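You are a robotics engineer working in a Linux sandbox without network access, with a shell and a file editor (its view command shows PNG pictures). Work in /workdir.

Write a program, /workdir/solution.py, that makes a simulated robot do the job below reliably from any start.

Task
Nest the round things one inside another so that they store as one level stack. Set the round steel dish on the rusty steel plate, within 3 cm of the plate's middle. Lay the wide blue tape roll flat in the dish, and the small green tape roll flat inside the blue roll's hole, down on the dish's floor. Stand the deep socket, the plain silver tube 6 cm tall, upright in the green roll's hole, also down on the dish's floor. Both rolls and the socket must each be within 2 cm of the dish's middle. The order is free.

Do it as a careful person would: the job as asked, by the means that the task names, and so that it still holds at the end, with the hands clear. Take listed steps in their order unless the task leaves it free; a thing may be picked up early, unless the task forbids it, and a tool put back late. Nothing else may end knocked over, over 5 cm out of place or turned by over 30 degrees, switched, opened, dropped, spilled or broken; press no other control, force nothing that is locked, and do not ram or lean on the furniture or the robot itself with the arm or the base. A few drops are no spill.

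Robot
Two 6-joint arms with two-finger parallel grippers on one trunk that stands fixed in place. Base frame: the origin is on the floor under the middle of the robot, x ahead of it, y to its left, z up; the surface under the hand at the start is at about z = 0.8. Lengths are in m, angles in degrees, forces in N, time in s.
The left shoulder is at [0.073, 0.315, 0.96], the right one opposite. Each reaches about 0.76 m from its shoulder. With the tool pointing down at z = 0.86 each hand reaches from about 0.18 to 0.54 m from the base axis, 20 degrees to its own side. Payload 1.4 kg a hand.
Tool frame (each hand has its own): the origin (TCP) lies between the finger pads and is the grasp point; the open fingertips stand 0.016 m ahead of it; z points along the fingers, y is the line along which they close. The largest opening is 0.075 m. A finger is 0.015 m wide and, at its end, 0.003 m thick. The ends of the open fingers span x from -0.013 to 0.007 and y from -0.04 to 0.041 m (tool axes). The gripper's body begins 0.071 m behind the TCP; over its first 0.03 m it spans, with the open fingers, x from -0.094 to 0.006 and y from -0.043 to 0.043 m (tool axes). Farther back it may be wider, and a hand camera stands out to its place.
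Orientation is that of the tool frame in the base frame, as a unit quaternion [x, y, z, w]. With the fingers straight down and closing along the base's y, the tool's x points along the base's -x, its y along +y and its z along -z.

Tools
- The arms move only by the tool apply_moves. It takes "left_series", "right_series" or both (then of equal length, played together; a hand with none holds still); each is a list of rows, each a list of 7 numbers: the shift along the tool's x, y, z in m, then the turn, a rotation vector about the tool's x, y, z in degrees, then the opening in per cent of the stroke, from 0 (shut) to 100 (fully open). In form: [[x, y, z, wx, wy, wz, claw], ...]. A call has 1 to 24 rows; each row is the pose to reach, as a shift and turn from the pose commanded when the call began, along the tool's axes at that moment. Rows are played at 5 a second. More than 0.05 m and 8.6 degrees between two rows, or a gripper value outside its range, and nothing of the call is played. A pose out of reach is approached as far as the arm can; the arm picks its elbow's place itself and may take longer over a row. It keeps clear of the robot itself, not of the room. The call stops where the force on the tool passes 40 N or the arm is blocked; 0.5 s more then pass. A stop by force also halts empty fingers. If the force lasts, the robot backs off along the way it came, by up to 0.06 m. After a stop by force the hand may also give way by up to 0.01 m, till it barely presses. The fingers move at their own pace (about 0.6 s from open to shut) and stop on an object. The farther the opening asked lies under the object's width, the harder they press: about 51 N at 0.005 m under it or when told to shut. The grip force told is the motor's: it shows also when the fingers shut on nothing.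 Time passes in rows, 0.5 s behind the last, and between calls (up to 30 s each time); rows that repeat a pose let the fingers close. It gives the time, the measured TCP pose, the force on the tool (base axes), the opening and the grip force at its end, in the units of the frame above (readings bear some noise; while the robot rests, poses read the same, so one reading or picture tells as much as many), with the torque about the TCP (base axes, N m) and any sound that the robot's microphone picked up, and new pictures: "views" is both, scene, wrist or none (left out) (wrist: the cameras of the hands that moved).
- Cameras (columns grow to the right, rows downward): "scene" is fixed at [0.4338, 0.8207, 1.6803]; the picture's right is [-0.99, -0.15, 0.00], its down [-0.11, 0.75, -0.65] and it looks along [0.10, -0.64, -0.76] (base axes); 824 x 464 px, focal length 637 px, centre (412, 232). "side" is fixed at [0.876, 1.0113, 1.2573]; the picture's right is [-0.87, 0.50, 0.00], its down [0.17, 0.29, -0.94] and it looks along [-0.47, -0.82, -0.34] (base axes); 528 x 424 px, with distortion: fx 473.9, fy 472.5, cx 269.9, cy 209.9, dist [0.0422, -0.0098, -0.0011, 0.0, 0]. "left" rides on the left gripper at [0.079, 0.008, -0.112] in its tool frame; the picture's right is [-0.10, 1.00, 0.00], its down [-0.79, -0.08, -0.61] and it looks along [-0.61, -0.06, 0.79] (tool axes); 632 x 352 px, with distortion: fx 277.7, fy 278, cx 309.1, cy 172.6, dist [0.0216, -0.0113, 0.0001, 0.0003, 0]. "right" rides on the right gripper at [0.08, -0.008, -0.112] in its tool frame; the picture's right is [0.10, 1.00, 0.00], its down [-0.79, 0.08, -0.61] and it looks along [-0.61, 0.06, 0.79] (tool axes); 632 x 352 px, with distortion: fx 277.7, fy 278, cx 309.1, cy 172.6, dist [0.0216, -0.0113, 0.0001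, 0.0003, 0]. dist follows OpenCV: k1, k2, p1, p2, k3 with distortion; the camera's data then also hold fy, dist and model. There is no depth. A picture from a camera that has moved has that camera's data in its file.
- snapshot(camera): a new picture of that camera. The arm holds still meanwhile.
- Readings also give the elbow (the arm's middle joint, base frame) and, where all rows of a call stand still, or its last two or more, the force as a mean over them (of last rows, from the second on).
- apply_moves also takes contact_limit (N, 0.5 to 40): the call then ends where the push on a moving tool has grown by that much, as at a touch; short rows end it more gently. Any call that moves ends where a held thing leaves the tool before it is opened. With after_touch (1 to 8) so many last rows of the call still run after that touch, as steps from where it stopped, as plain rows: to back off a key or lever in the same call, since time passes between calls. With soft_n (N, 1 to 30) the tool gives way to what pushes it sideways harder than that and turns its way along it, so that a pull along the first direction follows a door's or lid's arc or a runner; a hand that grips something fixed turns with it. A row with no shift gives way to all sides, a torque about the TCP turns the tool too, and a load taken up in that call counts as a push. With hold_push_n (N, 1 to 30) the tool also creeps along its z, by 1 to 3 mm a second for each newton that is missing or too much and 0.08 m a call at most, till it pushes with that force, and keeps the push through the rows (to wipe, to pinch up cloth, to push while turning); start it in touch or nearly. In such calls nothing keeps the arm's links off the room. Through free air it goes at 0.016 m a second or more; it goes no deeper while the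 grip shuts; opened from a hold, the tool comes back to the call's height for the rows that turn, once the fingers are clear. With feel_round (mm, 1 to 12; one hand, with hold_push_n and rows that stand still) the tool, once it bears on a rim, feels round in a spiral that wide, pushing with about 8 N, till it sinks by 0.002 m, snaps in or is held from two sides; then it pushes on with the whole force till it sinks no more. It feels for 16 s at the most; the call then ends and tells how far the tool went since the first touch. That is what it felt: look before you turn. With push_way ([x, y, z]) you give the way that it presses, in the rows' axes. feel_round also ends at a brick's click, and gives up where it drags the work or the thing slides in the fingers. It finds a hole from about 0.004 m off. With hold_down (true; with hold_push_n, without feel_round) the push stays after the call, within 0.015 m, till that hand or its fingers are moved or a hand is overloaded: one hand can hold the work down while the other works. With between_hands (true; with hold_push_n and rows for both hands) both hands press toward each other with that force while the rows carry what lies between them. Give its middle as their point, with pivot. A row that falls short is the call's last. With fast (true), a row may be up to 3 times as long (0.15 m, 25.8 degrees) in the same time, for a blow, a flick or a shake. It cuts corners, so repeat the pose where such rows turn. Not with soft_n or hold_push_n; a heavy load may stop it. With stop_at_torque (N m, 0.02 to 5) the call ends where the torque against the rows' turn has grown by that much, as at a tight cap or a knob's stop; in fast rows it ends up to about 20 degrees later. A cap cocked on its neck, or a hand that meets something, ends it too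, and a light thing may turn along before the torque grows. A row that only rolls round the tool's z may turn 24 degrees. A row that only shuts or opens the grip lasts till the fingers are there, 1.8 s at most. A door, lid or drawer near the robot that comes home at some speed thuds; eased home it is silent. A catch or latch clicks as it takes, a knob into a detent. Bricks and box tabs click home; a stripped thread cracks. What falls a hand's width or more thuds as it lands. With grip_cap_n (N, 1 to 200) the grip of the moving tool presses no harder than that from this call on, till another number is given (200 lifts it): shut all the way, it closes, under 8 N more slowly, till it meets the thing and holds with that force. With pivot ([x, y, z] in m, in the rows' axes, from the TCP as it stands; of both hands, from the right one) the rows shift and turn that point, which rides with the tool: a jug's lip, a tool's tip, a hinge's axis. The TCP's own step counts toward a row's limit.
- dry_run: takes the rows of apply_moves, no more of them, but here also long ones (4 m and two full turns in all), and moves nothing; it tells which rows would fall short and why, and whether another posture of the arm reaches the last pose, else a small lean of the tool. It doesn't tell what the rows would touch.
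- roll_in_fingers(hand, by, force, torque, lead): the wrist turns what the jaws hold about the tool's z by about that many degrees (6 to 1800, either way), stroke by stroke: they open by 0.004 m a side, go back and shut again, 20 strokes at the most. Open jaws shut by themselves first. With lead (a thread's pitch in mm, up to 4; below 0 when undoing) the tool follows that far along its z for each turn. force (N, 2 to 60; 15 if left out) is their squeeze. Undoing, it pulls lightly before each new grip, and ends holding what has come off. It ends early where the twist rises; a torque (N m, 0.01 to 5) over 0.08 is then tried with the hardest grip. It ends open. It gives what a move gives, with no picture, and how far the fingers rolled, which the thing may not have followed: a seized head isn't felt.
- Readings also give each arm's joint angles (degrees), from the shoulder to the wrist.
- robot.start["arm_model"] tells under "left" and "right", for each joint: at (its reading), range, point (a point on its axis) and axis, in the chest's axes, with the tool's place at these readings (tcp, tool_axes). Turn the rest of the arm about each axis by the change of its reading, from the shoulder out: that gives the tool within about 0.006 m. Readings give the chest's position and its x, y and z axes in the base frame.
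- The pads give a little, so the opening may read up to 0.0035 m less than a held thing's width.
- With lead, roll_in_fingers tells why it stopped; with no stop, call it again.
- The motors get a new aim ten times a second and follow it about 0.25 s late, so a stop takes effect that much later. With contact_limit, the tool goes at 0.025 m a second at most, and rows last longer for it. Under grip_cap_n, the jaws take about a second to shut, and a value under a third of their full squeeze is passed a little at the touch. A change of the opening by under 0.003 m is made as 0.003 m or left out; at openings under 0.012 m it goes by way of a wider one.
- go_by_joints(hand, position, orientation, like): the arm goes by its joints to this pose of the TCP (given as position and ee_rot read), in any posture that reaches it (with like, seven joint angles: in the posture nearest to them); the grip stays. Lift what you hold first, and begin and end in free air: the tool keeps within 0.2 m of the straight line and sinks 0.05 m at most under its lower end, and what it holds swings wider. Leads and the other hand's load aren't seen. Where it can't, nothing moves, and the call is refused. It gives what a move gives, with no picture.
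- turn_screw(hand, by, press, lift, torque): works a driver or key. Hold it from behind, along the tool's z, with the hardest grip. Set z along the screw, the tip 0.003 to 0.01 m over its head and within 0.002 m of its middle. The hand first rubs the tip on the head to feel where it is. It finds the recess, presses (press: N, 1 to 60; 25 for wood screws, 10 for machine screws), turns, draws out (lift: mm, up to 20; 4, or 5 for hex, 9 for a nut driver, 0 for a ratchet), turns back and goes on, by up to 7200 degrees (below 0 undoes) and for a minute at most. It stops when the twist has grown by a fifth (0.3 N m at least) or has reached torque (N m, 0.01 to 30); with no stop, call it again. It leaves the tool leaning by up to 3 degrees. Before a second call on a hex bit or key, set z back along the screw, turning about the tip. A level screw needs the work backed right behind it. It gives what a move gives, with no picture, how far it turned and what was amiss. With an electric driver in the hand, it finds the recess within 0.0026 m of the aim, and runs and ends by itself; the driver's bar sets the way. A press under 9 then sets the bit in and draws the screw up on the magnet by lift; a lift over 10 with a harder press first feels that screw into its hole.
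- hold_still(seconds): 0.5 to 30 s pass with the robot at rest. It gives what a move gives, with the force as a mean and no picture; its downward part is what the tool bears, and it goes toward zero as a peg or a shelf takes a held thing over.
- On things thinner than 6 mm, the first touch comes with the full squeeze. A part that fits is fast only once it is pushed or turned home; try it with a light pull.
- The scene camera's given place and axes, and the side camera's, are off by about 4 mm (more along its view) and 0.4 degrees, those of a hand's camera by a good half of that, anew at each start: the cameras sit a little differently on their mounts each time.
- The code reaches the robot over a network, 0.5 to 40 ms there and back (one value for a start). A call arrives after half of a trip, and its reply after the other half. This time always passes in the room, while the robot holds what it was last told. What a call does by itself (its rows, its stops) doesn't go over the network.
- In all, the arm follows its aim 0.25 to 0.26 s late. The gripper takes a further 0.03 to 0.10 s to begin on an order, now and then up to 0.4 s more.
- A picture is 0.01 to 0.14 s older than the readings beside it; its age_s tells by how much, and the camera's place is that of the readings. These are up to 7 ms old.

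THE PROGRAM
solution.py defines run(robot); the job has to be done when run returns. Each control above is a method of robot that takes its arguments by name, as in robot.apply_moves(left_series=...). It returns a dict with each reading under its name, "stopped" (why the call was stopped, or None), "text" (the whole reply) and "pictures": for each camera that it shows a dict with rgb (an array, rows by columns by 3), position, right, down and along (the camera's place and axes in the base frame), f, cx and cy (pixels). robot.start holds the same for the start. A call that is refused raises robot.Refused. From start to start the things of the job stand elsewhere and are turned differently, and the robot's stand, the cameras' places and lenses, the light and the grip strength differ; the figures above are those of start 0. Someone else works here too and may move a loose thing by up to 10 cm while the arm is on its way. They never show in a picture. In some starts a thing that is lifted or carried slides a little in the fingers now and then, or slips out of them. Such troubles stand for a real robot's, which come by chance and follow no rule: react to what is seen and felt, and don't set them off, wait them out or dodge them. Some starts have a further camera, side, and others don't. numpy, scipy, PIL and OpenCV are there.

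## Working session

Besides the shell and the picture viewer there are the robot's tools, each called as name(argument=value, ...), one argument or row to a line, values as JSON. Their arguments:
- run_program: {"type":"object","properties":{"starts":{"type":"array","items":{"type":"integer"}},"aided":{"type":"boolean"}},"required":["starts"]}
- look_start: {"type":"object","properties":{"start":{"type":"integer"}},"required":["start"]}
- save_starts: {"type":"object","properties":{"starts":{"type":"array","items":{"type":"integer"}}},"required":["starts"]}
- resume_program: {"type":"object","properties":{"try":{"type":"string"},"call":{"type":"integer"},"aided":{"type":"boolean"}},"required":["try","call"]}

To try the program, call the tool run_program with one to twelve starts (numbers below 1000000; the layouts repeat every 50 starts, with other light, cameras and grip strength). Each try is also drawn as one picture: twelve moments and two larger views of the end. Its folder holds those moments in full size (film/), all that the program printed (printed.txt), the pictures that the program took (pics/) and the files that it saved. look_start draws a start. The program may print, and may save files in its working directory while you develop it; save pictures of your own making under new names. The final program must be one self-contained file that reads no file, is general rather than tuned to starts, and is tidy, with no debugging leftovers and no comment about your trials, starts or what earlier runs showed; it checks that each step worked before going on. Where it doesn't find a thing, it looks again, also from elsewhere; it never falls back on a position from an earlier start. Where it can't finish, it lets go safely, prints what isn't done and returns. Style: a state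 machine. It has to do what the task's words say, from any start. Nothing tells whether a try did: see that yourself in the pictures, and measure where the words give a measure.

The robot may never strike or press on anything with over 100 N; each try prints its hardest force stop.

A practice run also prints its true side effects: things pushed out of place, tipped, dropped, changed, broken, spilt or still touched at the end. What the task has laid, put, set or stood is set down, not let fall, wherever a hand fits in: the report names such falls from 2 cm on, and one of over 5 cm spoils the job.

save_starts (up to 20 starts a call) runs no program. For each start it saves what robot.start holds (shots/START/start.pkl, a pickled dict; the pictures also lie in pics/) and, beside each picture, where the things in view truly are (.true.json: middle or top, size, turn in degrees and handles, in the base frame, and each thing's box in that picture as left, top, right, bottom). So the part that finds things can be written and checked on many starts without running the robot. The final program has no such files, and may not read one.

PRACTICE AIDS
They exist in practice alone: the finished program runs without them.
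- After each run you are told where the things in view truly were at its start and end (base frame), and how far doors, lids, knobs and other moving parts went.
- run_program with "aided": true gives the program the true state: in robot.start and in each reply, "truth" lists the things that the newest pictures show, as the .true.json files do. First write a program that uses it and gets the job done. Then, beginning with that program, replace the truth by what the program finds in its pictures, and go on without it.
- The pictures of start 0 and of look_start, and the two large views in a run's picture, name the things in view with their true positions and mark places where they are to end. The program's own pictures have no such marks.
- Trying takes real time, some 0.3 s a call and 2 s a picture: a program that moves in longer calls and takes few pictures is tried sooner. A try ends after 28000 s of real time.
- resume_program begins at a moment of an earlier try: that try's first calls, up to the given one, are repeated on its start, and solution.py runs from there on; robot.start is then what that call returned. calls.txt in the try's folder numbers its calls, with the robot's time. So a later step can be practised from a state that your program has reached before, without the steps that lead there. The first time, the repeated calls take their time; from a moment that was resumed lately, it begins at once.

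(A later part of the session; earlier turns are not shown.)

```bash
cd /workdir && cat src/b_vision.py
```

```text
# ---------------------------------------------------------------- pictures

class View:
    """A picture, its camera and the pixels that the hand leaves free."""

    def __init__(self, picture, correction=np.eye(4)):
        self.picture = picture
        pose = shift(picture["position"])
        pose[:3, :3] = Rotation.from_matrix(np.c_[picture["right"], picture["down"], picture["along"]]).as_matrix()
        self.pose = correction @ pose
        self.rgb = cv2.GaussianBlur(picture["rgb"].astype(np.float32), (0, 0), 0.7)
        self.free = np.zeros(self.rgb.shape[:2], np.float32)
        self.free[3:-3, 3:-3] = 1
        self.channels = {}

    @property
    def eye(self):
        return self.pose[:3, 3]

    def project(self, points):
        local = (points - self.eye) @ self.pose[:3, :3]
        x, y = np.moveaxis(np.clip(local[..., :2] / np.maximum(local[..., 2:], 1e-4), -1.6, 1.6), -1, 0)
        k1, k2, p1, p2, k3 = self.picture.get("dist", np.zeros(5))
        r2 = np.minimum(x * x + y * y, 2.5)
        gain = 1 + r2 * (k1 + r2 * (k2 + r2 * k3))
        x, y = x * gain + 2 * p1 * x * y + p2 * (r2 + 2 * x * x), y * gain + 2 * p2 * x * y + p1 * (r2 + 2 * y * y)
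        f, fy = self.picture["f"], self.picture.get("fy", self.picture["f"])
        pixels = np.stack([f * x + self.picture["cx"], fy * y + self.picture["cy"]], -1)
        return np.where(local[..., 2:] > 0.01, pixels, -100.0)

    def mask_hand(self, tool, width):
        parts = [np.array([[0.007, y, z] for y in (-0.08, 0.08) for z in (-0.06, -0.1)])]
        for side in (-1, 1):
            outer, inner = Fingers(width).edges(side)
            parts += [np.vstack([outer[k:k + 2], inner[k:k + 2]]) for k in range(4)]
            parts.append(np.vstack([outer[4], inner[3], outer[4] - 0.015 * UP, [-0.09, side * width / 2, -0.06]]))
        hand = np.zeros(self.free.shape, np.uint8)
        for part in parts:
            cv2.fillConvexPoly(hand, cv2.convexHull(self.project(carry(tool, part)).astype(np.int32)), 1)
        self.free[cv2.dilate(hand, np.ones((9, 9), np.uint8)) > 0] = 0

    def channel(self, name):
        if name not in self.channels:
            r, g, b = np.moveaxis(self.rgb, -1, 0)
            total = r + g + b + 40
            self.channels[name] = {
                "blue": lambda: (b - r) / 60,
                "green": lambda: (g - r) / 30,
                "warm": lambda: (r - b) / total,
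                "dim": lambda: -0.5 * np.log(total),
                "dark": lambda: -3 * total / cv2.GaussianBlur(total, (0, 0), 6),
                "any": lambda: np.dstack([-self.channel("dark") / 1.5, 8 * self.channel("warm")]),
                "is blue": lambda: np.clip(10 * (b - np.maximum(r, g)) / total - 0.4, 0, 1),
                "is green": lambda: np.clip(12 * (g - np.maximum(r, b)) / total - 0.1, 0, 1),
                "is red": lambda: np.clip(6 * (r - 2 * g + b) / total - 0.9, 0, 1),
                "is rust": lambda: np.clip(14 * (r - 2 * g + b) / total - 0.7, 0, 1),
                "is grey": lambda: np.clip(1 - 5 * np.abs(self.channel("warm")), 0, 1),
            }[name]()
        return self.channels[name]

    def sample(self, image, pixels):
        grid = pixels.astype(np.float32).reshape(len(pixels), -1, 2)
        values = cv2.remap(image, grid, None, cv2.INTER_LINEAR)
        return values.reshape(pixels.shape[:-1] + image.shape[2:])

    def sees(self, points, solids, grow=0.002):
        if not len(points):
            return np.zeros(0, bool)
        visible = self.sample(self.free, self.project(points)) > 0.99
        for shape, pose in solids:
            back = inverse(pose)
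            visible &= ~shape.hides(carry(back, points), carry(back, self.eye), grow)
        return visible


class Plan:
    """A view redrawn as seen from straight above, for things at one height."""

    def __init__(self, view, area, z, step, solids):
        (x0, x1), (y0, y1) = area
        x, y = np.meshgrid(np.arange(x0, x1, step), np.arange(y0, y1, step))
        self.view, self.step = view, step
        self.points = np.dstack([x, y, np.full_like(x, z)])
        self.pixels = view.project(self.points)
        self.seen = (view.sees(self.points, solids) & (view.eye[2] > z + 0.02)).astype(np.float32)

    def image(self, channel):
        return self.view.sample(self.view.channel(channel), self.pixels)

    def offsets(self, reach, heading=0):
        """A stencil's coordinates, along and across a heading."""
        ticks = self.step * np.arange(-int(reach / self.step), int(reach / self.step) + 1)
        return np.tensordot(turn("z", -heading)[:2, :2], np.meshgrid(ticks, ticks), 1)

    def mean(self, image, stencil, least=0.35):
        """The mean under the stencil at each place; low where too little of it is seen."""
        def total(values):
            return cv2.filter2D(values.astype(np.float32), -1, kernel, borderType=cv2.BORDER_CONSTANT)
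        kernel = (stencil / np.abs(stencil).sum()).astype(np.float32)
        summed = total(image * self.seen)
        kernel = np.abs(kernel)
        return summed / np.maximum(total(self.seen), least)

    def ring(self, channel, inner, outer):
        radius = np.hypot(*self.offsets(outer))
        return self.mean(self.image(channel), (radius >= inner) & (radius <= outer))

    def edge(self, normals, stencil):
        """How well edges with these normals (as angles) lie under the stencil."""
        image = cv2.GaussianBlur(self.image("any"), (0, 0), 1)
        gx, gy = (cv2.Sobel(image, -1, *order, scale=0.125) for order in ((1, 0), (0, 1)))
        power = (gx * gx + gy * gy).sum(-1) + 0.01
        straight, slanted = (gx * gx - gy * gy).sum(-1) / power, 2 * (gx * gy).sum(-1) / power
        parts = ((straight, stencil * np.cos(2 * normals)), (slanted, stencil * np.sin(2 * normals)))
        return sum(self.mean(image, part, 0.6) * np.abs(part).sum() for image, part in parts) / stencil.sum()

    def round_edge(self, radius):
        x, y = self.offsets(radius + 2 * self.step)
        return self.edge(np.arctan2(y, x), np.abs(np.hypot(x, y) - radius) < self.step)

    def oblong(self, length, width, heading):
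        """Stencils of an oblong: its inside, its border, the border's normals and its surroundings."""
        u, v = np.abs(self.offsets(np.hypot(length, width) / 2 + 0.015, heading))
        gap = np.maximum(u - length / 2, v - width / 2)
        normals = np.radians(heading + 90 * (v - width / 2 > u - length / 2))
        return gap < 0, np.abs(gap) < self.step, normals, (gap > 0.003) & (gap < 0.015)

    def oblongs(self, length, width, image):
        """How well an oblong with more of the image than round it fits at each place, and at what heading."""
        scores = []
        for heading in range(0, 180, 6):
            inside, border, normals, around = self.oblong(length, width, heading)
            scores.append(self.edge(normals, border) + self.mean(image, inside, 0.01) - self.mean(image, around, 0.01))
        return np.max(scores, 0), 6 * np.argmax(scores, 0)

    def peaks(self, score, least, count=2):
        score = score.copy()
        for _ in range(count):
            index = np.unravel_index(score.argmax(), score.shape)
            if score[index] < least:
                return
            yield float(score[index]), index
            score[np.linalg.norm(self.points - self.points[index], axis=-1) < 0.03] = -1


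# ---------------------------------------------------------------- fitting outlines

SLIDING = np.diag([0.03, 0.03, 0, 0, 0, 10])
RESTING = np.diag([0.03, 0.03, 0.002, 0.8, 0.8, 10])
SEATED = np.diag([0.004, 0.004, 0.0007, 0.5, 0.5, 5])
LOOSE = np.diag([0.008, 0.008, 0.008, 10, 10, 5])


@dataclass
class Fit:
    pose: np.ndarray
    share: float    # of the visible outline that lies on edges of the picture
    shown: float    # of the outline that is visible
    strayed: float  # from the guess, in units of the spread


def find_edges(view, pixels, normals, channel, span):
    """The offset along each normal to the best edge, and whether there is one."""
    steps = np.arange(-span - 1, span + 1.1, 0.5)
    across = normals[:, ::-1] * [1, -1]
    spots = pixels[:, None] + steps[:, None] * normals[:, None]
    profile = sum(view.sample(view.channel(channel), spots + k * across[:, None]) for k in (-1.2, 0, 1.2)) / 3
    drop = profile[:, :-2] - profile[:, 2:]
    strength = np.linalg.norm(drop, axis=-1) if drop.ndim == 3 else drop
    left, middle, right = strength[:, :-2], strength[:, 1:-1], strength[:, 2:]
    valid = (middle >= left) & (middle > right) & (middle > 0.1)
    valid &= view.sample(view.free, spots[:, 2:-2]) > 0.99
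    if channel in ("blue", "green"):
        valid &= view.sample(view.channel("is " + channel), spots[:, 2:-2] - 2 * normals[:, None]) > 0.01
    merit = valid * np.sqrt(np.abs(middle)) * np.exp(-0.5 * (steps[2:-2] / (0.8 * span)) ** 2)
    best = np.arange(len(pixels)), merit.argmax(1)
    fine = 0.25 * (right - left)[best] / np.maximum((2 * middle - left - right)[best], 1e-6)
    return steps[2:-2][best[1]] + np.clip(fine, -0.25, 0.25), valid[best]


def refine(slopes, offsets, state, scales):
    """The change of a state (in units of its spread) that best explains offsets with outliers among them."""
    change = np.zeros(len(state))
    for scale in scales:
        weight = 0.5 / (1 + ((offsets - slopes @ change) / scale) ** 2) ** 2
        change = np.linalg.solve(slopes.T @ (slopes * weight[:, None]) + np.eye(len(state)),
                                 slopes.T @ (weight * offsets) - state)
    return change


def fit(shape, guess, views, solids, spread, spans=(12, 8, 5, 3, 3, 2), about=None, start=np.zeros(6)):
    """Moves a shape from the guess, by about spread at most, till its outline matches the views."""
    middle = carry(guess, [0, 0, shape.height / 2]) if about is None else about
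    state, share, shown = start.copy(), 0.0, 0.0
    for span in spans:
        pose = nudge(spread @ state, middle) @ guess
        probes = np.array([nudge(spread @ (state + delta), middle) @ guess for delta in 1e-3 * np.eye(6)])
        slopes, offsets, matched, visible, total = [np.zeros((0, 6))], [np.zeros(0)], 0, 0, 0
        for view, edge in [(view, edge) for view in views for edge in shape.outline(carry(inverse(pose), view.eye))]:
            points = carry(pose, edge.points)
            keep = view.sees(points, solids) & view.sees(points, [(shape, pose)], -0.001)
            visible, total = visible + edge.weight * keep.sum(), total + edge.weight * len(keep)
            if keep.any():
                local = edge.points[keep]
                pixels, ahead, outside = (view.project(carry(pose, local + 1e-4 * way))
                                          for way in (0, edge.along[keep], edge.outward[keep]))
                normals = unit(ahead - pixels)[:, ::-1] * [1, -1]
                normals *= np.where(((outside - pixels) * normals).sum(1) < 0, -1, 1)[:, None]
                offset, found = find_edges(view, pixels, normals, edge.channel, span)
                moved = ((view.project(carry(probes, local)) - pixels) * normals).sum(-1)
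                slopes.append(1e3 * moved.T[found])
                offsets.append(offset[found])
                matched += edge.weight * (np.abs(offset[found]) < 1.3).sum()
        slopes, offsets = np.vstack(slopes), np.concatenate(offsets)
        share, shown = matched / max(visible, 16), visible / total
        state += refine(slopes, offsets, state, span * np.array([0.7, 0.5, 0.35, 0.35]))
    return Fit(nudge(spread @ state, middle) @ guess, share, shown, np.abs(state).max())


def fit_resting(shape, guess, view, solids):
    """Slides a shape onto its outline, and only then lets it rise or lean a little."""
    slid = fit(shape, guess, [view], solids, SLIDING, (12, 8, 5))
    return fit(shape, slid.pose, [view], solids, RESTING, (3, 3, 2))


def fit_widely(shape, guess, view, solids, spread, about=None):
    """The best of fits that begin all round the guess and end within three times the spread of it."""
    best = Fit(guess, 0.0, 0.0, 0.0)
    for start in [np.zeros(6), *np.random.default_rng(0).normal(size=(14, 6))]:
        if best.share < 0.85:
            found = fit(shape, guess, [view], solids, spread, (16, 12, 9, 7, 5, 3, 3, 2), about, start)
            best = max(best, found, key=lambda entry: (entry.strayed < 3) * entry.share * entry.shown ** 0.3)
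    return best


# ---------------------------------------------------------------- searching

def propose(shape, view, area, base, solids):
    """Likely poses, with their scores, of a shape that rests level at the height base."""
    step = 0.001 if shape is SOCKET else 0.002
    plan = Plan(view, area, base + shape.height, step, solids)
    if not plan.seen.any():
        return []
    headings = np.zeros(plan.seen.shape)
    if shape is PLATE:
        score, headings = plan.oblongs(PLATE.length, PLATE.width, plan.image("dim") + plan.image("is grey"))
        score *= np.minimum(3 * plan.ring("is rust", 0, 0.04), 1)
    elif shape is DISH:
        grey = plan.ring("is grey", 0, 0.068) - plan.ring("is grey", 0.078, 0.092)
        score = plan.round_edge(DISH.outer - 0.001) + grey
    elif shape is SOCKET:
        score = (plan.round_edge(SOCKET.outer) + plan.round_edge(SOCKET.inner)) * plan.ring("is grey", 0, 0.012)
    else:
        colour = "is " + shape.colour
        score = plan.ring(colour, shape.core, shape.outer) - plan.ring(colour, 0, shape.inner)
    return [(value, shift(*plan.points[index][:2], base) @ turn("z", headings[index]))
            for value, index in plan.peaks(score, 0.3)]


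def propose_fallen(view, area, solids):
    """Likely poses, either way round, of the socket lying on the bench: grey, with wood on all four sides."""
    plan = Plan(view, area, TABLE + 1.75 * SOCKET.outer, 0.002, solids)
    if not plan.seen.any():
        return []
    wood = plan.image("warm") / np.median(plan.image("warm")[plan.seen > 0])
    inside = [(along, 0, 0.009, 0.007) for along in (-0.019, 0, 0.019)]
    around = [(0, 0.018, 0.028, 0.006), (0, -0.018, 0.028, 0.006), (0.039, 0, 0.007, 0.012), (-0.039, 0, 0.007, 0.012)]
    scores = []
    for heading in range(0, 180, 5):
        u, v = plan.offsets(0.05, heading)
        means = [[plan.mean(np.clip(image, 0, 1), (np.abs(u - a) < c) & (np.abs(v - b) < d), least) for a, b, c, d in patches]
                 for image, patches, least in ((1 - np.abs(wood), inside, 0.7), (wood, around, 0.3))]
        scores.append(sum(np.min(part, 0) + np.mean(part, 0) for part in means) / 2 - 1)
    return [shift(*plan.points[index][:2], TABLE + SOCKET.outer) @ turn("z", 5 * np.argmax(scores, 0)[index]) @ TOPPLE
            for _, index in plan.peaks(np.max(scores, 0), 0.28, 3)]


def facing(pose, eye):
    """How squarely the socket's top end faces an eye, from -1 to 1."""
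    return unit(carry(inverse(pose), eye) - SOCKET.height / 2 * UP)[2]


def shows_bore(view, pose):
    """Whether there is a dark disc about the top end of the fallen socket. Its closed end mirrors the bench."""
    disc = np.vstack([circle(radius, SOCKET.height, "", 12).points for radius in (0.002, 0.005, 0.007)])
    discs = carry(pose @ shift(0, 0, np.arange(-0.016, 0.005, 0.002)), disc)
    wood = circle(0.05, TABLE, "", 48).points + discs.mean((0, 1)) * [1, 1, 0]
    discs, wood = (view.sample(view.rgb, view.project(points)).sum(-1) for points in (discs, wood))
    return np.percentile(discs, 30, axis=1).min() < 0.34 * np.median(wood)


def find_carton(views):
    """The pose of the cardboard box, from its light rim round a dark inside."""
    area = (0.3, 1.3), (-0.6, 0.5)
    plans = [Plan(view, area, TABLE + CARTON.height, 0.003, []) for view in views]
    best = 0.0, None
    for heading in range(-12, 13, 3):
        score = 0
        for plan in plans:
            _, rim, normals, _ = plan.oblong(CARTON.length - 0.006, CARTON.width - 0.006, heading)
            _, within, _, _ = plan.oblong(CARTON.length - 0.03, CARTON.width - 0.03, heading)
            lit = 2 * plan.image("dim") + plan.image("is grey")
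            size = (len(rim) - len(within)) // 2
            contrast = np.pad(within, size) / within.sum() - rim / rim.sum()
            score = score + plan.edge(normals, rim) + plan.mean(lit - np.median(lit[plan.seen > 0]), contrast, 0.6)
        for value, index in plans[0].peaks(score, best[0], 1):
            best = value, shift(*plans[0].points[index][:2], TABLE) @ turn("z", heading)
    return best[1]


def find_pail(views, solids):
    """The pose of the red pail, from red just inside its silhouette and none just outside."""
    x, y = np.meshgrid(np.arange(0.4, 1.0, 0.008), np.arange(-0.8, 0.8, 0.008))
    feet = np.c_[x.ravel(), y.ravel(), np.full(x.size, TABLE)]
    feet = feet[np.min([shape.distance(carry(inverse(pose), feet)) for shape, pose in solids], 0) > 0.12]
    score = np.zeros(len(feet))
    for view in views:
        toward = (view.eye - feet) * [1, 1, 0]
        heading = np.arctan2(toward[:, 1], toward[:, 0])
        flank = np.arccos(np.minimum(0.135 / np.linalg.norm(toward, axis=1), 1))
        for height, part in [(0, part) for part in np.linspace(-0.8, 0.8, 13)] + list(itertools.product(
                np.linspace(0.02, 0.34, 9), (-1, 1))):
            radial = np.c_[np.cos(heading + part * flank), np.sin(heading + part * flank), 0 * flank]
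            for gap in (0.008, 0.02):
                inside, outside = (feet + height * UP + (0.125 + 0.06 * height + way) * radial for way in (-gap, gap))
                red = [view.sample(view.channel("is red"), view.project(points)) for points in (inside, outside)]
                score += view.sees(inside, solids) * view.sees(outside, solids) * (red[0] - red[1])
    return shift(feet[score.argmax()])


# ---------------------------------------------------------------- the grain of the bench

def grain(view, solids):
    """Marks in the wood: their places on the bench, as this view has them, and their descriptors."""
    x, y, _ = view.eye + view.pose[:3, 2] * min(0.3, (view.eye[2] - TABLE) / max(0.1, -view.pose[2, 2]))
    plan = Plan(view, ((x - 0.3, x + 0.25), (y - 0.3, y + 0.3)), TABLE, 0.0008, [])
    image = cv2.createCLAHE(3, (8, 8)).apply(view.sample(view.picture["rgb"][..., 1].copy(), plan.pixels))
    marks, descriptors = cv2.SIFT_create(2500, contrastThreshold=0.01, edgeThreshold=15).detectAndCompute(
        image, plan.seen.astype(np.uint8))
    if len(marks) < 12:
        return np.zeros((0, 3)), None
    places = plan.points[0, 0] + plan.step * np.array([(*mark.pt, 0) for mark in marks])
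    clear = view.sees(places, solids, 0.02)
    return places[clear], descriptors[clear]


def match(first, second):
    """The places that two views give to a sample of the marks that both show."""
    (here, words), (there, others) = first, second
    if min(len(here), len(there)) >= 12:
        pairs = np.array([(here[best.queryIdx], there[best.trainIdx])
                          for best, rival in cv2.BFMatcher().knnMatch(words, others, 2)
                          if best.distance < 0.8 * rival.distance]).reshape(-1, 2, 3)
        pairs = pairs[np.linalg.norm(pairs[:, 0] - pairs[:, 1], axis=1) < 0.05]
        if len(pairs) >= 12:
            _, agree = cv2.findHomography(pairs[:, 0, :2].copy(), pairs[:, 1, :2].copy(), cv2.RANSAC, 0.0012)
            if agree is not None and agree.sum() >= 12:
                return np.random.default_rng(0).permutation(pairs[agree[:, 0] > 0])[:16]
    return np.zeros((0, 2, 3))
```

```bash
cd /workdir && cat src/d_plan.py src/e_scene.py devhooks.py rv.py build.sh br.sh
```

```text
# ---------------------------------------------------------------- ways to hold things

HOVER = 0.045
PAD = np.array([-0.003, 0.0, 0.007])    # the middle of a finger's pad, in the tool frame


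@dataclass
class Grasp:
    tool: np.ndarray    # in the thing's frame
    width: float        # of what the fingers close on
    opening: float      # on the way in
    release: float      # on letting go
    cost: float
    exit: np.ndarray    # from the grasp to the pose above it, in base axes


def pinch(point, tilt, lean=0.0):
    return shift(point) @ turn("x", lean) @ aimed(0, tilt) @ shift(-PAD)


def edgewise(tool, way):
    """The part of a way along which the fingers can pass what is between them."""
    return way - tool[:3, 1] * (tool[:3, 1] @ way)


def grasps(shape):
    """The dish and the blue roll are taken by their wall, the others across their width."""
    tilts = range(5, 51, 5)
    if shape is DISH:
        ways = [(pinch((0, side * 0.07, 0.032), tilt, -side * 16), 0.002, 0.032, 0.016, tilt)
                for tilt in tilts for side in (-1, 1)]
    elif shape is BLUE:
        ways = [(pinch((0, side * 0.047, 0.02), tilt), 0.018, 0.04, 0.023, tilt) for tilt in tilts for side in (-1, 1)]
    elif shape is GREEN:
        ways = [(pinch((0, 0, 0.0135 + 0.00007 * tilt), tilt), 0.062, STROKE, STROKE, tilt) for tilt in tilts[:8]]
    else:
        ways = [(pinch((0, 0, 0.043), tilt), 0.025, 0.05, 0.04, tilt) for tilt in range(15, 66, 5)]
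    return [Grasp(*way, ((tilt - 10) / 20) ** 2, HOVER * UP) for *way, tilt in ways]


def rim_grasps(socket):
    """Nearly level grasps of the socket's end over the box's rim, with a lift as straight as the reach allows."""
    ways = []
    for tilt, lift in itertools.product(range(58, 91, 4), np.array([(2, 0, 56), (0, 0, 48), (-12, 0, 48)]) / 1000):
        tip = 0.016 * np.cos(np.radians(tilt)) + 0.006 * np.sin(np.radians(tilt))
        tool = shift(0, 0, TABLE + CARTON.height + 0.003 - socket[2, 3] + tip) @ aimed(0, tilt) @ shift(0, 0, -0.007)
        ways.append(Grasp(tool, 0.025, 0.044, 0.044, ((tilt - 66) / 12) ** 2 + 400 * (0.002 - lift[0]), lift))
    return ways


def side_grasps():
    """Grasps of the fallen socket. The steep ones serve to stand it up, the others to lay it somewhere handier."""
    return [Grasp(pinch((-np.copysign(0.003, tilt), 0, 0.04), tilt), 0.025, 0.044, 0.04, 0.0, HOVER * UP)
            for tilt in (-130, -110, -90, -75, -60, -50, -40, -30, 40, 50, 58, 66, 74, 82, 90, 105, 120, 135)]


def cheapest(arm, tools, way, solids, opening, tries=8):
    """The cost and index of the best of some tool poses that is clear, as is the pose way from it."""
    joints = arm.joints_for(np.stack([tools, shift(way) @ tools], 1))
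    costs = arm.strain(joints).max(1)
    order = [k for k in np.argsort(costs)[:tries] if np.isfinite(costs[k])]
    if not order:
        return np.inf, None
    room = arm.clearance(joints[order], solids, opening).min(1)
    costs = np.where(room > 0.001, costs[order] + 0.02 / (np.abs(room) + 0.004), np.inf)
    return costs.min(), order[costs.argmin()]


def best_turn(arm, pose, grasp, way, solids):
    """The cost of the best turn about a thing's axis at which a grasp can be had, and that turn."""
    turns = turn("z", np.arange(0, 360, 5))
    cost, index = cheapest(arm, pose @ turns @ grasp.tool, way, solids, grasp.opening, 14)
    return cost, turns[index or 0]


def viewpoints(point, orientation, distance):
    """Tool poses from which the camera has a point in the part of its picture before the fingers."""
    sight = np.array([-np.sin(np.radians(27)), 0, np.cos(np.radians(27))])
    return shift(point) @ orientation @ shift(-CAMERA - np.multiply.outer(distance, sight))


# ---------------------------------------------------------------- what stands where

ORDER = (DISH, GREEN, BLUE, SOCKET)
NEST = {DISH: PLATE, GREEN: DISH, BLUE: GREEN, SOCKET: GREEN}
LEEWAY = {DISH: 0.017, GREEN: 0.01, BLUE: 0.011, SOCKET: 0.009}    # from where each belongs
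SHELF = TABLE + 0.164    # what the things in the box stand on
PARKED = np.array([-30, -18, 120, 58, 90, 0.0])
OTHER_HAND = Round("other hand", 0.14, 0.0, 0.4)


class Scene:
    """The furniture and the things of the job, as last measured."""

    def __init__(self, arms, carton):
        self.arms = arms
        self.furniture, self.poses = {}, {}
        self.riders = {}         # the dish's contents in its frame, while its own pose is unknown
        self.unpacked = False    # whether the socket has left the box
        self.furnish(carton)

    def furnish(self, carton):
        self.furniture.update({CARTON: carton, PLANK: shift(-0.005, 0.85, 0) @ shift(carton[:3, 3])})

    @property
    def edge(self):
        """The x of the bench's edge on the robot's side."""
        return self.furniture[CARTON][0, 3] - CARTON.length / 2 - 0.293

    def standing(self, *without):
        loads = [entry for arm in self.arms for entry in arm.held()]
        return [entry for entry in [*self.furniture.items(), *self.poses.items(), *loads] if entry[0] not in without]

    def obstacles(self, arm, *without):
        other, = (candidate for candidate in self.arms if candidate is not arm)
        return [(BENCH, shift(self.edge - 0.012 + BENCH.length / 2, 0, 0)), (STAND, shift(-0.04, 0, 0)),
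                (CLUTTER, self.furniture[CARTON] @ shift((CARTON.length - CLUTTER.length) / 2, 0, 0)),
                (OTHER_HAND, shift(*other.frames(PARKED)[4][:2, 3], 0.9)),
                *self.standing(*without, *(shape for shape, _ in arm.held()))]

    def room(self, points, *without):
        return np.min([shape.distance(carry(inverse(pose), points)) for shape, pose in self.standing(*without)], 0)

    def top(self, shape):
        return carry(self.poses[shape], shape.height * UP)

    def boxed(self, pose):
        return CARTON.distance(carry(inverse(self.furniture[CARTON]), pose[:3, 3])) < 0

    def free_spots(self, shape):
        """Places on the bench with room round a thing, each with the cost of being near others or the edge."""
        x, y = np.meshgrid(self.edge + shape.outer + np.arange(0.04, 0.3, 0.025), np.arange(-0.3, 0.46, 0.05))
        spots = np.c_[x.ravel(), y.ravel(), np.full(x.size, TABLE)]
        room = self.room(spots + 0.02 * UP, shape) - shape.outer
        costs = 0.1 / (spots[:, 0] - self.edge) + 0.1 / np.maximum(room, 0.01)
        return zip(shift(spots[room > 0.045]), costs[room > 0.045])

    # ---- the stack

    def contents(self):
        return [shape for shape in ORDER[1:] if {shape, DISH} <= self.poses.keys()
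                and apart(self.poses[shape], self.poses[DISH]) < DISH.floor_radius]

    def on_floor(self, point):
        """The pose of a thing that stands on the dish's floor under a point."""
        dish = self.poses[DISH]
        return dish @ shift(*carry(inverse(dish), point)[:2], DISH.floor)

    def seat(self, shape):
        """Where a thing belongs. The dish has to clear what is beside the plate, the blue roll the dish's wall."""
        nest = self.poses[NEST[shape]]
        if shape is DISH:
            rings = [circle(radius, PLATE.height, "", 12).points for radius in (0, 0.005, 0.01, 0.015, 0.02)]
            spots = nest[:3, 3] + np.vstack(rings)
            room = self.room(spots + 0.01 * UP, PLATE, DISH, *self.contents())
            return shift(spots[np.minimum(room, DISH.outer + 0.008).argmax()])
        middle = 0.7 * nest[:3, 3] + 0.3 * self.poses[DISH][:3, 3] if shape is BLUE else nest[:3, 3]
        return shift(self.on_floor(middle)[:3, 3])

    def in_nest(self, shape):
        """Whether a thing lies level, all the way down and near where it belongs."""
        if not {shape, DISH, NEST[shape]} <= self.poses.keys():
            return False
        pose, seat = self.poses[shape], self.seat(shape)
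        base, limit = (PLATE, 0.028) if shape is DISH else (DISH, 0.02)
        covered = set(self.contents()) & set(ORDER[ORDER.index(shape) + 1:])
        return (apart(pose, seat) < LEEWAY[shape] * (1.6 if covered else 1) and apart(pose, self.poses[base]) < limit
                and slope(pose) < 5 and abs(pose[2, 3] - seat[2, 3]) < 0.008)

    # ---- measuring

    def forget(self, shape):
        for other in self.contents() if shape is DISH else ():
            self.riders[other] = inverse(self.poses[DISH]) @ self.poses.pop(other)
        self.poses.pop(shape, None)
        self.riders.pop(shape, None)

    def put(self, shape, pose):
        """Notes the pose of a thing. What is in the dish goes with it."""
        self.forget(shape)
        self.poses[shape] = pose = raised(pose, max(0.0, TABLE - pose[2, 3]))
        while shape is DISH and self.riders:
            other, lie = self.riders.popitem()
            self.poses[other] = pose @ lie

    def rested(self, shape):
        """The pose of a thing, levelled and at the nearest height at which it can rest."""
        pose = self.poses[shape]
        if shape in self.contents():
            return self.on_floor(pose[:3, 3])
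        base = min((TABLE, TABLE + PLATE.height, SHELF), key=lambda height: abs(height - pose[2, 3]))
        return shift(*pose[:2, 3], base) @ turn("z", np.degrees(np.arctan2(pose[1, 0], pose[0, 0])))

    def measure_stack(self, view):
        """Measures the dish, its contents and the plate anew. Returns what the view bears out and what it denies."""
        seen, missed = set(), set()
        for shape in (DISH, *self.contents(), PLATE):
            if shape in self.poses:
                if DISH in seen and shape is not PLATE:
                    found = fit(shape, self.on_floor(self.poses[shape][:3, 3]), [view], self.standing(shape), SEATED)
                else:
                    found = fit_resting(shape, self.rested(shape), view, self.standing(shape))
                if found.share > 0.72 and found.shown > 0.18:
                    self.put(shape, found.pose)
                    seen.add(shape)
                elif found.share < 0.5 and found.shown > 0.15:
                    missed.add(shape)
        return seen, missed

    def haunts(self, shape):
        """Where a thing may rest: the height, and the middle and half size of the area."""
        yield TABLE, np.array([self.edge + 0.3, 0.05]), np.array([0.33, 0.55])
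        if shape is SOCKET and not self.unpacked:
            yield SHELF, self.furniture[CARTON][:2, 3] - [0.09, 0], np.array([0.09, 0.15])
        if shape is not PLATE and PLATE in self.poses:
            yield TABLE + PLATE.height, self.poses[PLATE][:2, 3], np.array([0.09, 0.09])
        if shape in ORDER[1:] and DISH in self.poses:
            yield self.poses[DISH][2, 3] + DISH.floor, self.poses[DISH][:2, 3], np.array([0.06, 0.06])

    def areas(self, shape, near):
        """The heights at which a thing may rest, each with the area to search: all of it, or that near a point."""
        reach = 0.13 if shape is SOCKET else 0.2
        for base, middle, half in self.haunts(shape):
            low, high = middle - half, middle + half
            if near is not None:
                low, high = np.maximum(low, near[:2] - reach), np.minimum(high, near[:2] + reach)
            if (low < high).all():
                yield base, np.c_[low - shape.reach, high + shape.reach]

    def verify(self, shape, guess, view, score=0.0):
        """The fit of a thing near a guess, if it is good. From close by, the socket mirrors the bench that it stands on."""
        found = fit_resting(shape, guess, view, self.standing(shape))
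        mirroring = shape is SOCKET and guess[2, 3] < TABLE + 0.006 and np.linalg.norm(view.eye - guess[:3, 3]) < 0.4
        least = 0.75 if not mirroring else 0.45 if score > 0.65 else 0.62
        return found if found.share > least and found.shown > {PLATE: 0.18, SOCKET: 0.5}.get(shape, 0.25) else None

    def search(self, shape, view, near=None):
        """The best match for a level thing in a view."""
        best, merit = None, 0
        for base, area in self.areas(shape, near):
            for score, guess in propose(shape, view, area, base, self.standing(shape)):
                possible = base == SHELF or self.room(guess[:3, 3] + 0.01 * UP, PLATE, *ORDER) > 0
                found = possible and self.verify(shape, guess, view, score)
                if found and score * found.share ** 2 > merit:
                    best, merit = found, score * found.share ** 2
        return best

    def search_under_dish(self, view):
        """The best match for the plate under the dish, which hides its rust."""
        guesses = shift(*self.poses[DISH][:2, 3], TABLE) @ turn("z", np.arange(0, 180, 10))
        fits = filter(None, (self.verify(PLATE, guess, view) for guess in guesses))
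        return max(fits, key=lambda found: found.share ** 3 * found.shown, default=None)

    def spot_fallen(self, view, near=None):
        """Searches a view for the socket on its side, which keeps the way round that it had; tells whether it is found."""
        for area in [area for base, area in self.areas(SOCKET, near) if base == TABLE and self.unpacked]:
            for pose in propose_fallen(view, area, self.standing(SOCKET)):
                axis = carry(pose, np.linspace(0.1, 0.9, 5)[:, None] * SOCKET.height * UP)
                if self.room(axis - 0.006 * UP, SOCKET).min() > 0.004 and axis[2, 0] > self.edge:
                    turned = pose[:3, 2] @ self.poses.get(SOCKET, pose)[:3, 2] < 0
                    self.put(SOCKET, pose @ END_OVER_END if turned else pose)
                    return True
        return False

    def spot(self, shape, views):
        """Searches views for a thing of which no pose is known; tells whether it is found."""
        for view in views:
            found = shape not in self.poses and self.search(shape, view)
            if found:
                self.put(shape, found.pose)
            elif shape is SOCKET and shape not in self.poses:
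                self.spot_fallen(view)
        return shape in self.poses

    def sight(self, shape, view, near):
        """Measures a thing where it was, or else near a point; tells whether it is there."""
        lying = shape is SOCKET and shape in self.poses and fallen(self.poses[shape])
        if lying and self.spot_fallen(view, near):
            return True
        found = shape in self.poses and not lying and self.verify(shape, self.rested(shape), view)
        found = found or self.search(shape, view, near)
        if not found and shape is PLATE and DISH in self.poses and self.poses[DISH][2, 3] > TABLE + 0.006:
            found = self.search_under_dish(view)
        if not found and shape in self.poses and shape in ORDER[:3]:
            askew = fit_widely(shape, self.poses[shape], view, self.standing(shape), LOOSE)
            found = askew.share > 0.8 and askew.shown > 0.4 and askew
        if found:
            self.put(shape, found.pose)
        return bool(found) or (shape is SOCKET and not lying and self.spot_fallen(view, near))

    def outlooks(self, arm, middle):
        """Postures from which to see one stretch of the bench from many sides, each moved as little as will free it."""
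        changes = np.array(grid((-1, 0, 1), (-2, -1, 0, 1, 2), (-1, 0, 1), (-1, 0, 1), (0, 1)))
        for wanted in ((0.15, 0.14, 0, 10), (0.15, 0.06, -40, 0), (0.17, 0.06, -35, 30), (0.18, 0.02, 0, 35),
                       (0.17, 0, 35, 30), (0.15, 0, 40, 0), (0.15, -0.04, 0, 0), (0.15, -0.14, 0, 15)):
            x, y, swing, tilt, distance = (changes.T * [0.03, 0.05, 18, 12, 0.04] + [*wanted, 0.25]).T
            points = np.stack(np.broadcast_arrays(self.edge + x, middle - arm.sign * y, TABLE))
            joints = arm.joints_for(viewpoints(points.T, aimed(arm.heading(points) - arm.sign * swing, tilt), distance))
            clear = np.isfinite(arm.strain(joints)) & (arm.clearance(joints, self.obstacles(arm), STROKE) > 0.03)
            if clear.any():
                yield joints[clear][([1, 0.8, 2, 1.5, 1.2] @ changes ** 2)[clear].argmin()]

    def lookouts(self, arm, point, size):
        """Postures for a look at a point, the best first and each well apart from those before."""
        if arm.load:
            lie = arm.load[1]
            orientations = turn("z", np.arange(0, 360, 10)) @ inverse(lie) @ shift(lie[:3, 3])
            aside = np.copysign(0.09, lie[1, 3])
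        else:
            swing, tilt, roll = grid(np.arange(-45, 46, 15), np.arange(0, 81, 10), (-90, -45, 0, 45, 90))
            orientations, aside = aimed(arm.heading(point) + swing, tilt, roll), 0.0
        which, distance = grid(np.arange(len(orientations)), 0.17 + size + np.array([0, 0.04, 0.1]))
        tools = viewpoints(point, orientations[which], distance) @ shift(0, aside, 0)
        joints, eyes = arm.joints_for(tools), carry(tools, [CAMERA])[:, 0]
        slant = np.degrees(np.arccos(unit(eyes - point)[:, 2]))
        costs = arm.strain(joints) + (np.maximum(slant - 25, 0) / 20) ** 2 + 12 * distance
        taken = []
        for k in np.argsort(costs)[:np.isfinite(costs).sum()]:
            if all(np.linalg.norm(eyes[k] - eye) > 0.08 for eye in taken) and not any(
                    shape.hides(carry(inverse(pose), [point]), carry(inverse(pose), eyes[k]), 0.003)[0]
                    for shape, pose in self.furniture.items()
            ) and arm.clearance(joints[k], self.obstacles(arm), STROKE) > 0.025:
                taken.append(eyes[k])
                yield joints[k]

# ======== dev hooks
import time as _time, pickle as _pk, traceback as _tb
np.set_printoptions(precision=1,suppress=True,linewidth=200)
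_T0=_time.time();_S={'t':0,'n':0,'pic':0,'truth':{}};_FITS=[]
_NAMES={'steel plate':PLATE,'steel parts dish':DISH,'masking tape':BLUE,'insulating tape':GREEN,'deep socket':SOCKET}
_LOG=open('log.txt','w')
def _p(*a): print(f"[{_S['n']} t{_S['t']:.0f} r{_time.time()-_T0:.0f}]",*a,flush=True,file=_LOG)
_print=print
def print(*a,**k):
    if 'file' not in k: _p('!!',*a)
    _print(*a,**k)
def _truth(d):
    for t in d.get('truth') or []:
        if t['name'] in _NAMES:
            k=_NAMES[t['name']];o=_S['truth'].get(k);_S['truth'][k]=t;j=_S.get('job')
            if o and j and not (j.arm.load and j.thing is k) and (np.linalg.norm(np.subtract(o['centre'],t['centre']))>.02 or abs(o['tilt']-t['tilt'])>15): _p('MOVED',k.name,np.array(o['centre'])*1000,np.array(t['centre'])*1000,'yaw',o['yaw'],t['yaw'],'tilt',t['tilt'])
class _Robot:
    def __init__(s,r): s.r=r;s.start=r.start;s.Refused=r.Refused;_truth(r.start)
    def __getattr__(s,k):
        def call(**kw):
            d=getattr(s.r,k)(**kw);_S['n']+=1;_S['t']=d.get('t',_S['t']);_truth(d)
            for p in (d.get('pictures') or {}).values(): p['id']=_S['n']
            if d.get('stopped'): _p('STOP',d['stopped'])
            return d
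        return call
def _wrap(cls,name,after=None,before=None):
    f=getattr(cls,name)
    def g(s,*a,**k):
        if before: before(s,*a,**k)
        r=f(s,*a,**k)
        if after: after(s,r,*a,**k)
        return r
    setattr(cls,name,g)
for _st in State:
    if _st is not State.END: _wrap(Job,_st.name.lower(),before=lambda s,n=_st.name:_p('==',n,s.thing.name if s.thing else ''))
def _tilt(T): return round(float(np.degrees(np.arccos(np.clip(-T[2,2],-1,1)))))
def _plan(s,r):
    t=s.transfer
    if t: _p('plan',t.arm.side,'cost %.1f'%t.cost,'tilt',_tilt(t.grasp.tool),'spot',None if t.spot is None else t.spot[:2,3]*1000,'q',t.arm.joints_for(s.scene.poses[s.thing]@t.pick@t.grasp.tool))
_wrap(Job,'plan',_plan)
_wrap(Job,'calibrate',lambda s,r,arm,m:_p('cal',arm.side,'views',len(r),'bias',arm.bias,'mount',difference(arm.mount,np.eye(4))[:3]*1000,'edge %.0f'%(s.scene.edge*1000)))
def _gl(s,r,tool,*a,**k):
    if VERBOSE: _p('  glide',s.side,tool[:3,3]*1000,'err',difference(s.tool,tool)*np.r_[[1000]*3,[1]*3],'sag',s.sag)
_wrap(Arm,'glide',_gl)
_wrap(Arm,'settle',lambda s,r,tool,*a:_p('  settled',tool[:3,3]*1000,'err',difference(s.tool,tool)*np.r_[[1000]*3,[1]*3]))
_wrap(Arm,'grip',lambda s,r,o:_p('  grip',o,'width',s.width))
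_wrap(Arm,'travel',lambda s,r,g,*a:_p('  travel',s.side,s.tool[:3,3]*1000,'tilt',_tilt(s.tool),'dq',s.joints-g))
_fit=fit
_fitw=fit_widely
def fit(*a,**k):
    r=_fit(*a,**k)
    return r if _S.get('wide') else _note(r,'fit',*a)
_fitr=fit_resting
def fit_resting(*a):
    _S['wide']=1;r=_fitr(*a);_S['wide']=0
    return _note(r,'fit',*a,RESTING)
def fit_widely(*a):
    _S['wide']=1;r=_fitw(*a);_S['wide']=0
    return _note(r,'wide',*a)
def _note(r,kind,shape,guess,view,solids,spread,*a):
    if isinstance(shape,Fingers) or shape is CARTON: return r
    views=view if isinstance(view,list) else [view];kind='seat' if spread is SEATED else 'hand' if kind=='fit' and spread is not RESTING else kind
    c=carry(r.pose,[0,0,shape.height/2]);t=_S['truth'].get(shape);pid=[v.picture.get('id',0) for v in views]
    _p('    '+kind,shape.name,pid,'at',r.pose[:3,3]*1000,'slope %.1f share %.2f shown %.2f'%(slope(r.pose),r.share,r.shown),'moved',(r.pose[:3,3]-guess[:3,3])*1000,*(('TRUE err',(c-t['centre'])*1000,t['tilt']) if t else ()))
    _FITS.append(dict(kind=kind,args=a,name=shape.name,guess=guess,spread=spread,pose=r.pose,share=r.share,shown=r.shown,truth=t,solids=[(s.name,p) for s,p in solids],
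        views=[dict(id=v.picture.get('id',0),pose=v.pose,free=np.packbits(v.free>0),cam={k:x for k,x in v.picture.items() if k!='rgb'}) for v in views]))
    for v in views: _PICS.setdefault((v.picture.get('id',0),v.picture['rgb'].shape),v.picture['rgb'])
    return r
_wrap(Job,'survey',lambda s,r:_p('furniture',{k.name:v[:2,3]*1000 for k,v in s.scene.furniture.items()}))
_wrap(Job,'check',lambda s,r:_p('nested',[k.name for k in ORDER if k in s.nested]))
_wrap(Job,'run',before=lambda s:_S.update(job=s))
_PLAY=[];_CAL=[]
_wrap(Arm,'play',lambda s,r,aims:_PLAY[-1].update(q1=s.joints),lambda s,aims:_PLAY.append(dict(side=s.side,q0=s.joints,a0=s.aim,aims=np.array(aims),sag=s.sag,load=s.load and s.load[0].name,n=_S['n'])))
_wrap(Arm,'view',lambda s,r,picture=None,joints=None:(_CAL.append((s.side,r.picture['id'],s.joints if joints is None else joints,s.width,{k:x for k,x in r.picture.items() if k!='rgb'},dict(_S['truth']))),_PICS.setdefault((r.picture['id'],r.picture['rgb'].shape),r.picture['rgb'])))
_PICS={};VERBOSE=False
_run=run
def _loud(name):
    f=getattr(Job,name)
    def g(s):
        try: return f(s)
        except Setback: raise
        except Exception: print('CRASH',_tb.format_exc());raise
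    setattr(Job,name,g)
for _st in State:
    if _st is not State.END: _loud(_st.name.lower())
def run(robot):
    if int(robot.start['pictures']['scene']['f']*1000)%3: robot.start['pictures'].pop('side',None);_p('!! NOSIDE')
    try: _run(_Robot(robot))
    except Exception: print(_tb.format_exc())
    _pk.dump((_PLAY,[(*c[:5],{k.name:v for k,v in c[5].items()}) for c in _CAL]),open('play.pkl','wb'))
    _LOG.close();_pk.dump((_FITS,{k:cv2.imencode('.png',v)[1] for k,v in _PICS.items()}),open('fits.pkl','wb'))
"""corrected hand views of a run, by redoing its calibration offline"""
from tp import *
from fv import loadfits
def replay(run):
    s=int(run.split('start')[1]);j=setup(s%50);_,CAL=pickle.load(open(run+'/play.pkl','rb'));F,P=loadfits(run)
    last=int([x for x in open(run+'/log.txt') if 'furniture' in x][0][1:].split()[0]);ids=set()
    for arm in j.arms[::-1]:
        cal=[c for c in CAL if c[0]==arm.side and 7<c[1]<=last and not (c[1] in ids or ids.add(c[1]))]
        def visit(postures,count):
            for c in cal:
                arm.joints,arm.width=c[2],c[3];yield arm.view(dict(c[4],rgb=P[c[1]]),c[2])
        j.visit=visit;j.take_up=lambda a:None;j.calibrate(arm,0)
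    def view(i):
        c=[c for c in CAL if c[1]==i][0];arm=j.arms[c[0]=='right'];arm.width=c[3];return arm.view(dict(c[4],rgb=P[i]),c[2]),c[5]
    return j,view,CAL
#!/bin/bash
# ./build.sh [extra dev file]
cd /workdir; cat src/*.py > core.py
if [ -n "$1" ]; then cat core.py watchdog.py "$@" > solution.py; else cp core.py solution.py; fi
python3 -m py_compile solution.py
#!/bin/bash
# br.sh RUN from to [pattern]: very brief log
./lg.sh $1 ${2:-0} ${3:-9999} | grep -E "${4:-==|plan |!!|STOP|nested|MOVED}" | sed -e 's/moved \[[^]]*\]//;s/ t[0-9]*\]/]/;s/TRUE err/E/;s/share /s/;s/shown /v/;s/slope /sl/;s/  */ /g' | cut -c1-130
```

```bash
cd /workdir && ls; ls -d */*start167* *start167* 2>/dev/null; cat lg.sh fv.py sp.py | head -60
```

```text
__pycache__
bo.py
bo2.py
bo3.py
bo4.py
bo5.py
bo6.py
br.sh
build.sh
cal1.py
cal2.py
cal3.py
cb.py
cc.py
cf.py
close.pkl
core.py
cs1.py
cs10.py
cs11.py
cs12.py
cs13.py
cs14.py
cs15.py
cs16.py
cs2.py
cs3.py
cs4.py
cs5.py
cs6.py
cs7.py
cs8.py
cs9.py
cv.py
dev.py
devhooks.py
e1.py
e2.py
ed.py
explib.py
fallen.pkl
fitk.py
fv.py
hb.py
hb2.py
inj_data.py
inj_fall.py
kin.py
lag.py
lg.sh
log.pkl
ly.py
ly2.py
ly3.py
ly4.py
ly5.py
mock.py
mont.py
p1.py
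p2.py
p3.py
p4.py
p5.py
p6.py
parse4.py
pics
pl.py
rf.py
rf2.py
rf3.py
rf4.py
rf5.py
rim.py
runs
rv.py
sc.py
sc2.py
sg.py
shots
solution.py
sp.py
sr.py
src
src_ctx2
src_ctx5
src_ctx6
src_ctx7
st.py
start0
sv.pkl
sv.py
t1.py
t2.py
t3.py
t4.py
t5.py
t6.py
t7.py
t8.py
t9.py
t9_old.txt
tab.py
tp.py
tp2.py
tp3.py
tp4.py
tp_new.txt
tp_old.txt
v
watchdog.py
x_boxdrop.py
x_caldata.py
x_probe.py
x_settle.py
zh.py
zk.py
zs.py
runs/025_start167
#!/bin/bash
# lg.sh RUN_startS [from] [to]: brief log (no search fits with poor share)
f=/workdir/runs/$1/log.txt
awk -v a=${2:-0} -v b=${3:-99999} '{n=substr($1,2)+0; if(n>=a&&n<=b)print}' $f | sed -e 's/ r[0-9]*\]/]/' -e 's/  */ /g' -e 's/\[ /[/g' -e 's/steel //;s/rusty //;s/ roll//' | cut -c1-190
"""fv.py run id,id,... : draw logged fits on their pictures"""
from dev import *
import core as C,sys
SH={s.name:s for s in vars(C).values() if isinstance(s,(C.Round,C.Block))}
def loadfits(run):
    F,P=pickle.load(open(run+'/fits.pkl','rb'));return F,{k[0]:cv2.imdecode(v,1) for k,v in P.items()}
def mkview(v,P):
    V=C.View(dict(v['cam'],rgb=P[v['id']]));V.pose=v['pose'];V.free=np.unpackbits(v['free'])[:V.free.size].reshape(V.free.shape).astype(np.float32);return V
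def draw(im,V,sh,pose,col,sc,sol=()):
    for e in sh.outline(C.carry(C.inverse(pose),V.eye)):
        if not len(e.points): continue
        p=C.carry(pose,e.points);k=V.sees(p,sol)&V.sees(p,[(sh,pose)],-.001)
        for u in V.project(p[k]): cv2.circle(im,tuple((((u+.5)*sc-.5)*16).astype(int)),14,col,-1,cv2.LINE_AA,4)
def base(V,sc): return cv2.resize(np.ascontiguousarray((255*(V.picture['rgb'][...,::-1]/255.)**.8).astype(np.uint8)),None,fx=sc,fy=sc,interpolation=cv2.INTER_CUBIC)
if __name__=='__main__':
    run=glob.glob(f'runs/{sys.argv[1]}*')[0] if not os.path.isdir('runs/'+sys.argv[1]) else 'runs/'+sys.argv[1]
    F,P=loadfits(run);ids=[int(x) for x in sys.argv[2].split(',')];sc=float(sys.argv[3]) if len(sys.argv)>3 else 1.25;ims=[]
    for i in ids:
        im=None
        for f in F:
            for v in f['views']:
                if v['id']!=i: continue
                V=mkview(v,P);im=base(V,sc) if im is None else im
                draw(im,V,SH[f['name']],f['pose'],(0,255,0) if f['share']>.7 else (0,0,255),sc,[(SH[n],p) for n,p in f['solids']])
        ims.append(im if im is not None else np.zeros((9,9,3),np.uint8))
    mont(ims,'v/a.png',2,1,ids)
from fv import *
F,P=loadfits('runs/'+sys.argv[1]);ids=[int(x) for x in sys.argv[2].split(',')]
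print(sorted(P))
mont([cv2.resize(np.ascontiguousarray((255*(P[i][...,::-1]/255.)**.8).astype(np.uint8)),None,fx=1.4,fy=1.4,interpolation=cv2.INTER_CUBIC) for i in ids],'v/a.png',2,1,ids)
```

View /workdir/start0/pics/000_scene.png

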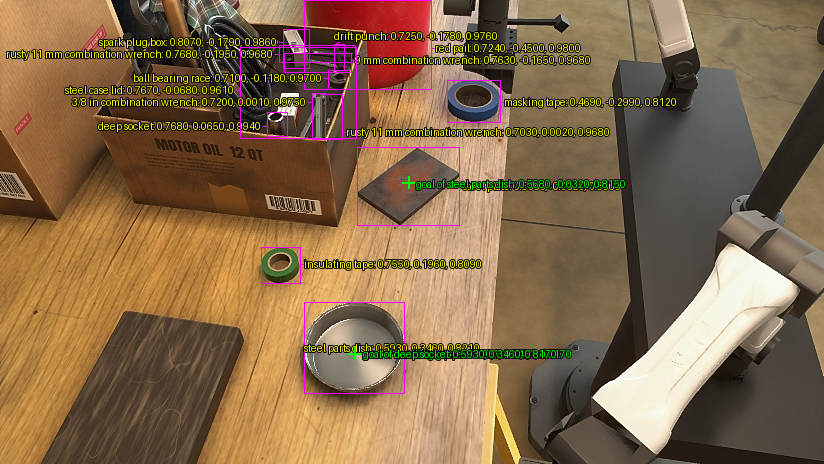

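```bash
cd /workdir && ./br.sh 025_start167 0 9999 | tail -70 | cut -c1-110; cat rim.py
```

```text
[51] plan left cost 3.6 tilt 25 spot None q [19.1 19.8 117.5 17.7 98.4 -19.9]
[51] == GRASP dish
[62] == PLACE dish
[75] == CHECK dish
[77] nested ['dish']
[77] == CHOOSE dish
[77] == PLAN green
[80] plan left cost 8.6 tilt 40 spot None q [-2.5 61.4 54.1 23.8 90.9 2.9]
[80] == GRASP green
[91] == PLACE green
[105] == CHECK green
[108] nested ['dish', 'green']
[108] == CHOOSE green
[108] == PLAN blue
[112] plan right cost 3.7 tilt 25 spot None q [9. 27. 108.9 20.4 89.2 -5. ]
[112] == GRASP blue
[120] == PLACE blue
[127] == SEEK blue
[129] == PLACE blue
[142] == CHECK blue
[145] nested ['dish', 'green', 'blue roll']
[145] == CHOOSE blue
[145] == PLAN socket
[150] plan left cost 13.7 tilt 86 spot [438.3 -250. ] q [17.7 59. 47.4 -13.5 87. 0.8]
[150] == GRASP socket
[161] !! grasp: the left hand is blocked
[161] == RECOVER socket
[165] == PLACE socket
[178] MOVED socket [455. -264. 825.] [460. -265. 812.] yaw -123.0 -135.0 tilt 90
[179] == CHECK socket
[182] nested ['dish', 'green', 'blue roll']
[182] == CHOOSE socket
[182] == PLAN socket
[191] plan left cost 9.1 tilt 30 spot [488.3 200. ] q [58. 63.7 63.3 -7.2 100.5 7.5]
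[191] == GRASP socket
[194] == CHOOSE socket
[194] == PLAN socket
[201] plan left cost 9.1 tilt 30 spot [488.3 200. ] q [58.2 63.3 63.9 -7.5 100.6 7.6]
[201] == GRASP socket
[204] == CHOOSE socket
[204] == PLAN socket
[211] plan left cost 9.1 tilt 30 spot [488.3 200. ] q [58.1 63.3 64. -7.5 100.6 7.6]
[211] == GRASP socket
[214] == CHOOSE socket
[214] == PLAN socket
[221] plan left cost 9.1 tilt 30 spot [488.3 200. ] q [58.2 63.7 63.2 -7.1 100.7 7.6]
[221] == GRASP socket
[224] == CHOOSE socket
[224] == PLAN socket
[231] plan left cost 9.1 tilt 30 spot [488.3 200. ] q [58.1 63.2 64.2 -7.6 100.6 7.6]
[231] == GRASP socket
[234] == CHOOSE socket
[234] == PLAN socket
[241] plan left cost 9.1 tilt 30 spot [488.3 200. ] q [58.1 63.2 64.3 -7.7 100.6 7.6]
[241] == GRASP socket
[244] == CHOOSE socket
[244] == PLAN socket
[251] plan left cost 9.1 tilt 30 spot [488.3 200. ] q [58.2 63.5 63.5 -7.3 100.7 7.6]
[251] == GRASP socket
[254] == CHOOSE socket
[254] == PLAN socket
[261] plan left cost 9.1 tilt 30 spot [488.3 200. ] q [58.1 63.1 64.5 -7.8 100.6 7.6]
[261] == GRASP socket
[264] == CHOOSE socket
[264] == PLAN socket
[271] plan left cost 9.1 tilt 30 spot [488.3 200. ] q [58.2 63.4 63.7 -7.4 100.6 7.6]
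[271] == GRASP socket
[274] == CHOOSE socket
[274] == FINISH socket
[276] !! Not in place: socket
import pickle,glob,numpy as np,core as C
from dev import load
o=[]
for run in sorted(glob.glob('runs/02[135-9]_*')+glob.glob('runs/03*')):
    try: P,_=pickle.load(open(run+'/play.pkl','rb'))
    except Exception: continue
    s=int(run.split('start')[1])%50
    if s>=40: continue
    so=np.array(load(s)[1]['deep socket']['centre']);start=None
    for p in P:
        if p['load']!='socket' or 'q1' not in p: start=None;continue
        L=C.Linkage(p['side'])
        if start is None:
            start=L.forward(p['q0'])
            if start[2,3]<1: start=None;continue
            lie=C.inverse(start)@C.shift(so-[0,0,.03]);low=[]
        # the path that was meant: aims less their mean lead, ending where the arm truly ended
        qs=p['aims']-(p['aims'][-1]-p['q1']);qs=np.vstack([np.linspace(a,b,5) for a,b in zip(qs,qs[1:])]) if len(qs)>1 else qs
        b=(L.forward(qs)@lie)[:,:3,3];m=(np.abs(b[:,0]-(so[0]-.083))<.015)&(b[:,1]<so[1]+.04)|(np.abs(b[:,1]-so[1]-.025)<.014)&(b[:,0]>so[0]-.095)
        if m.any(): o.append((round((b[m,2].min()-1.01)*1000),run[5:8]+run[14:],round(so[0]*1000)))
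print(sorted(o))
```

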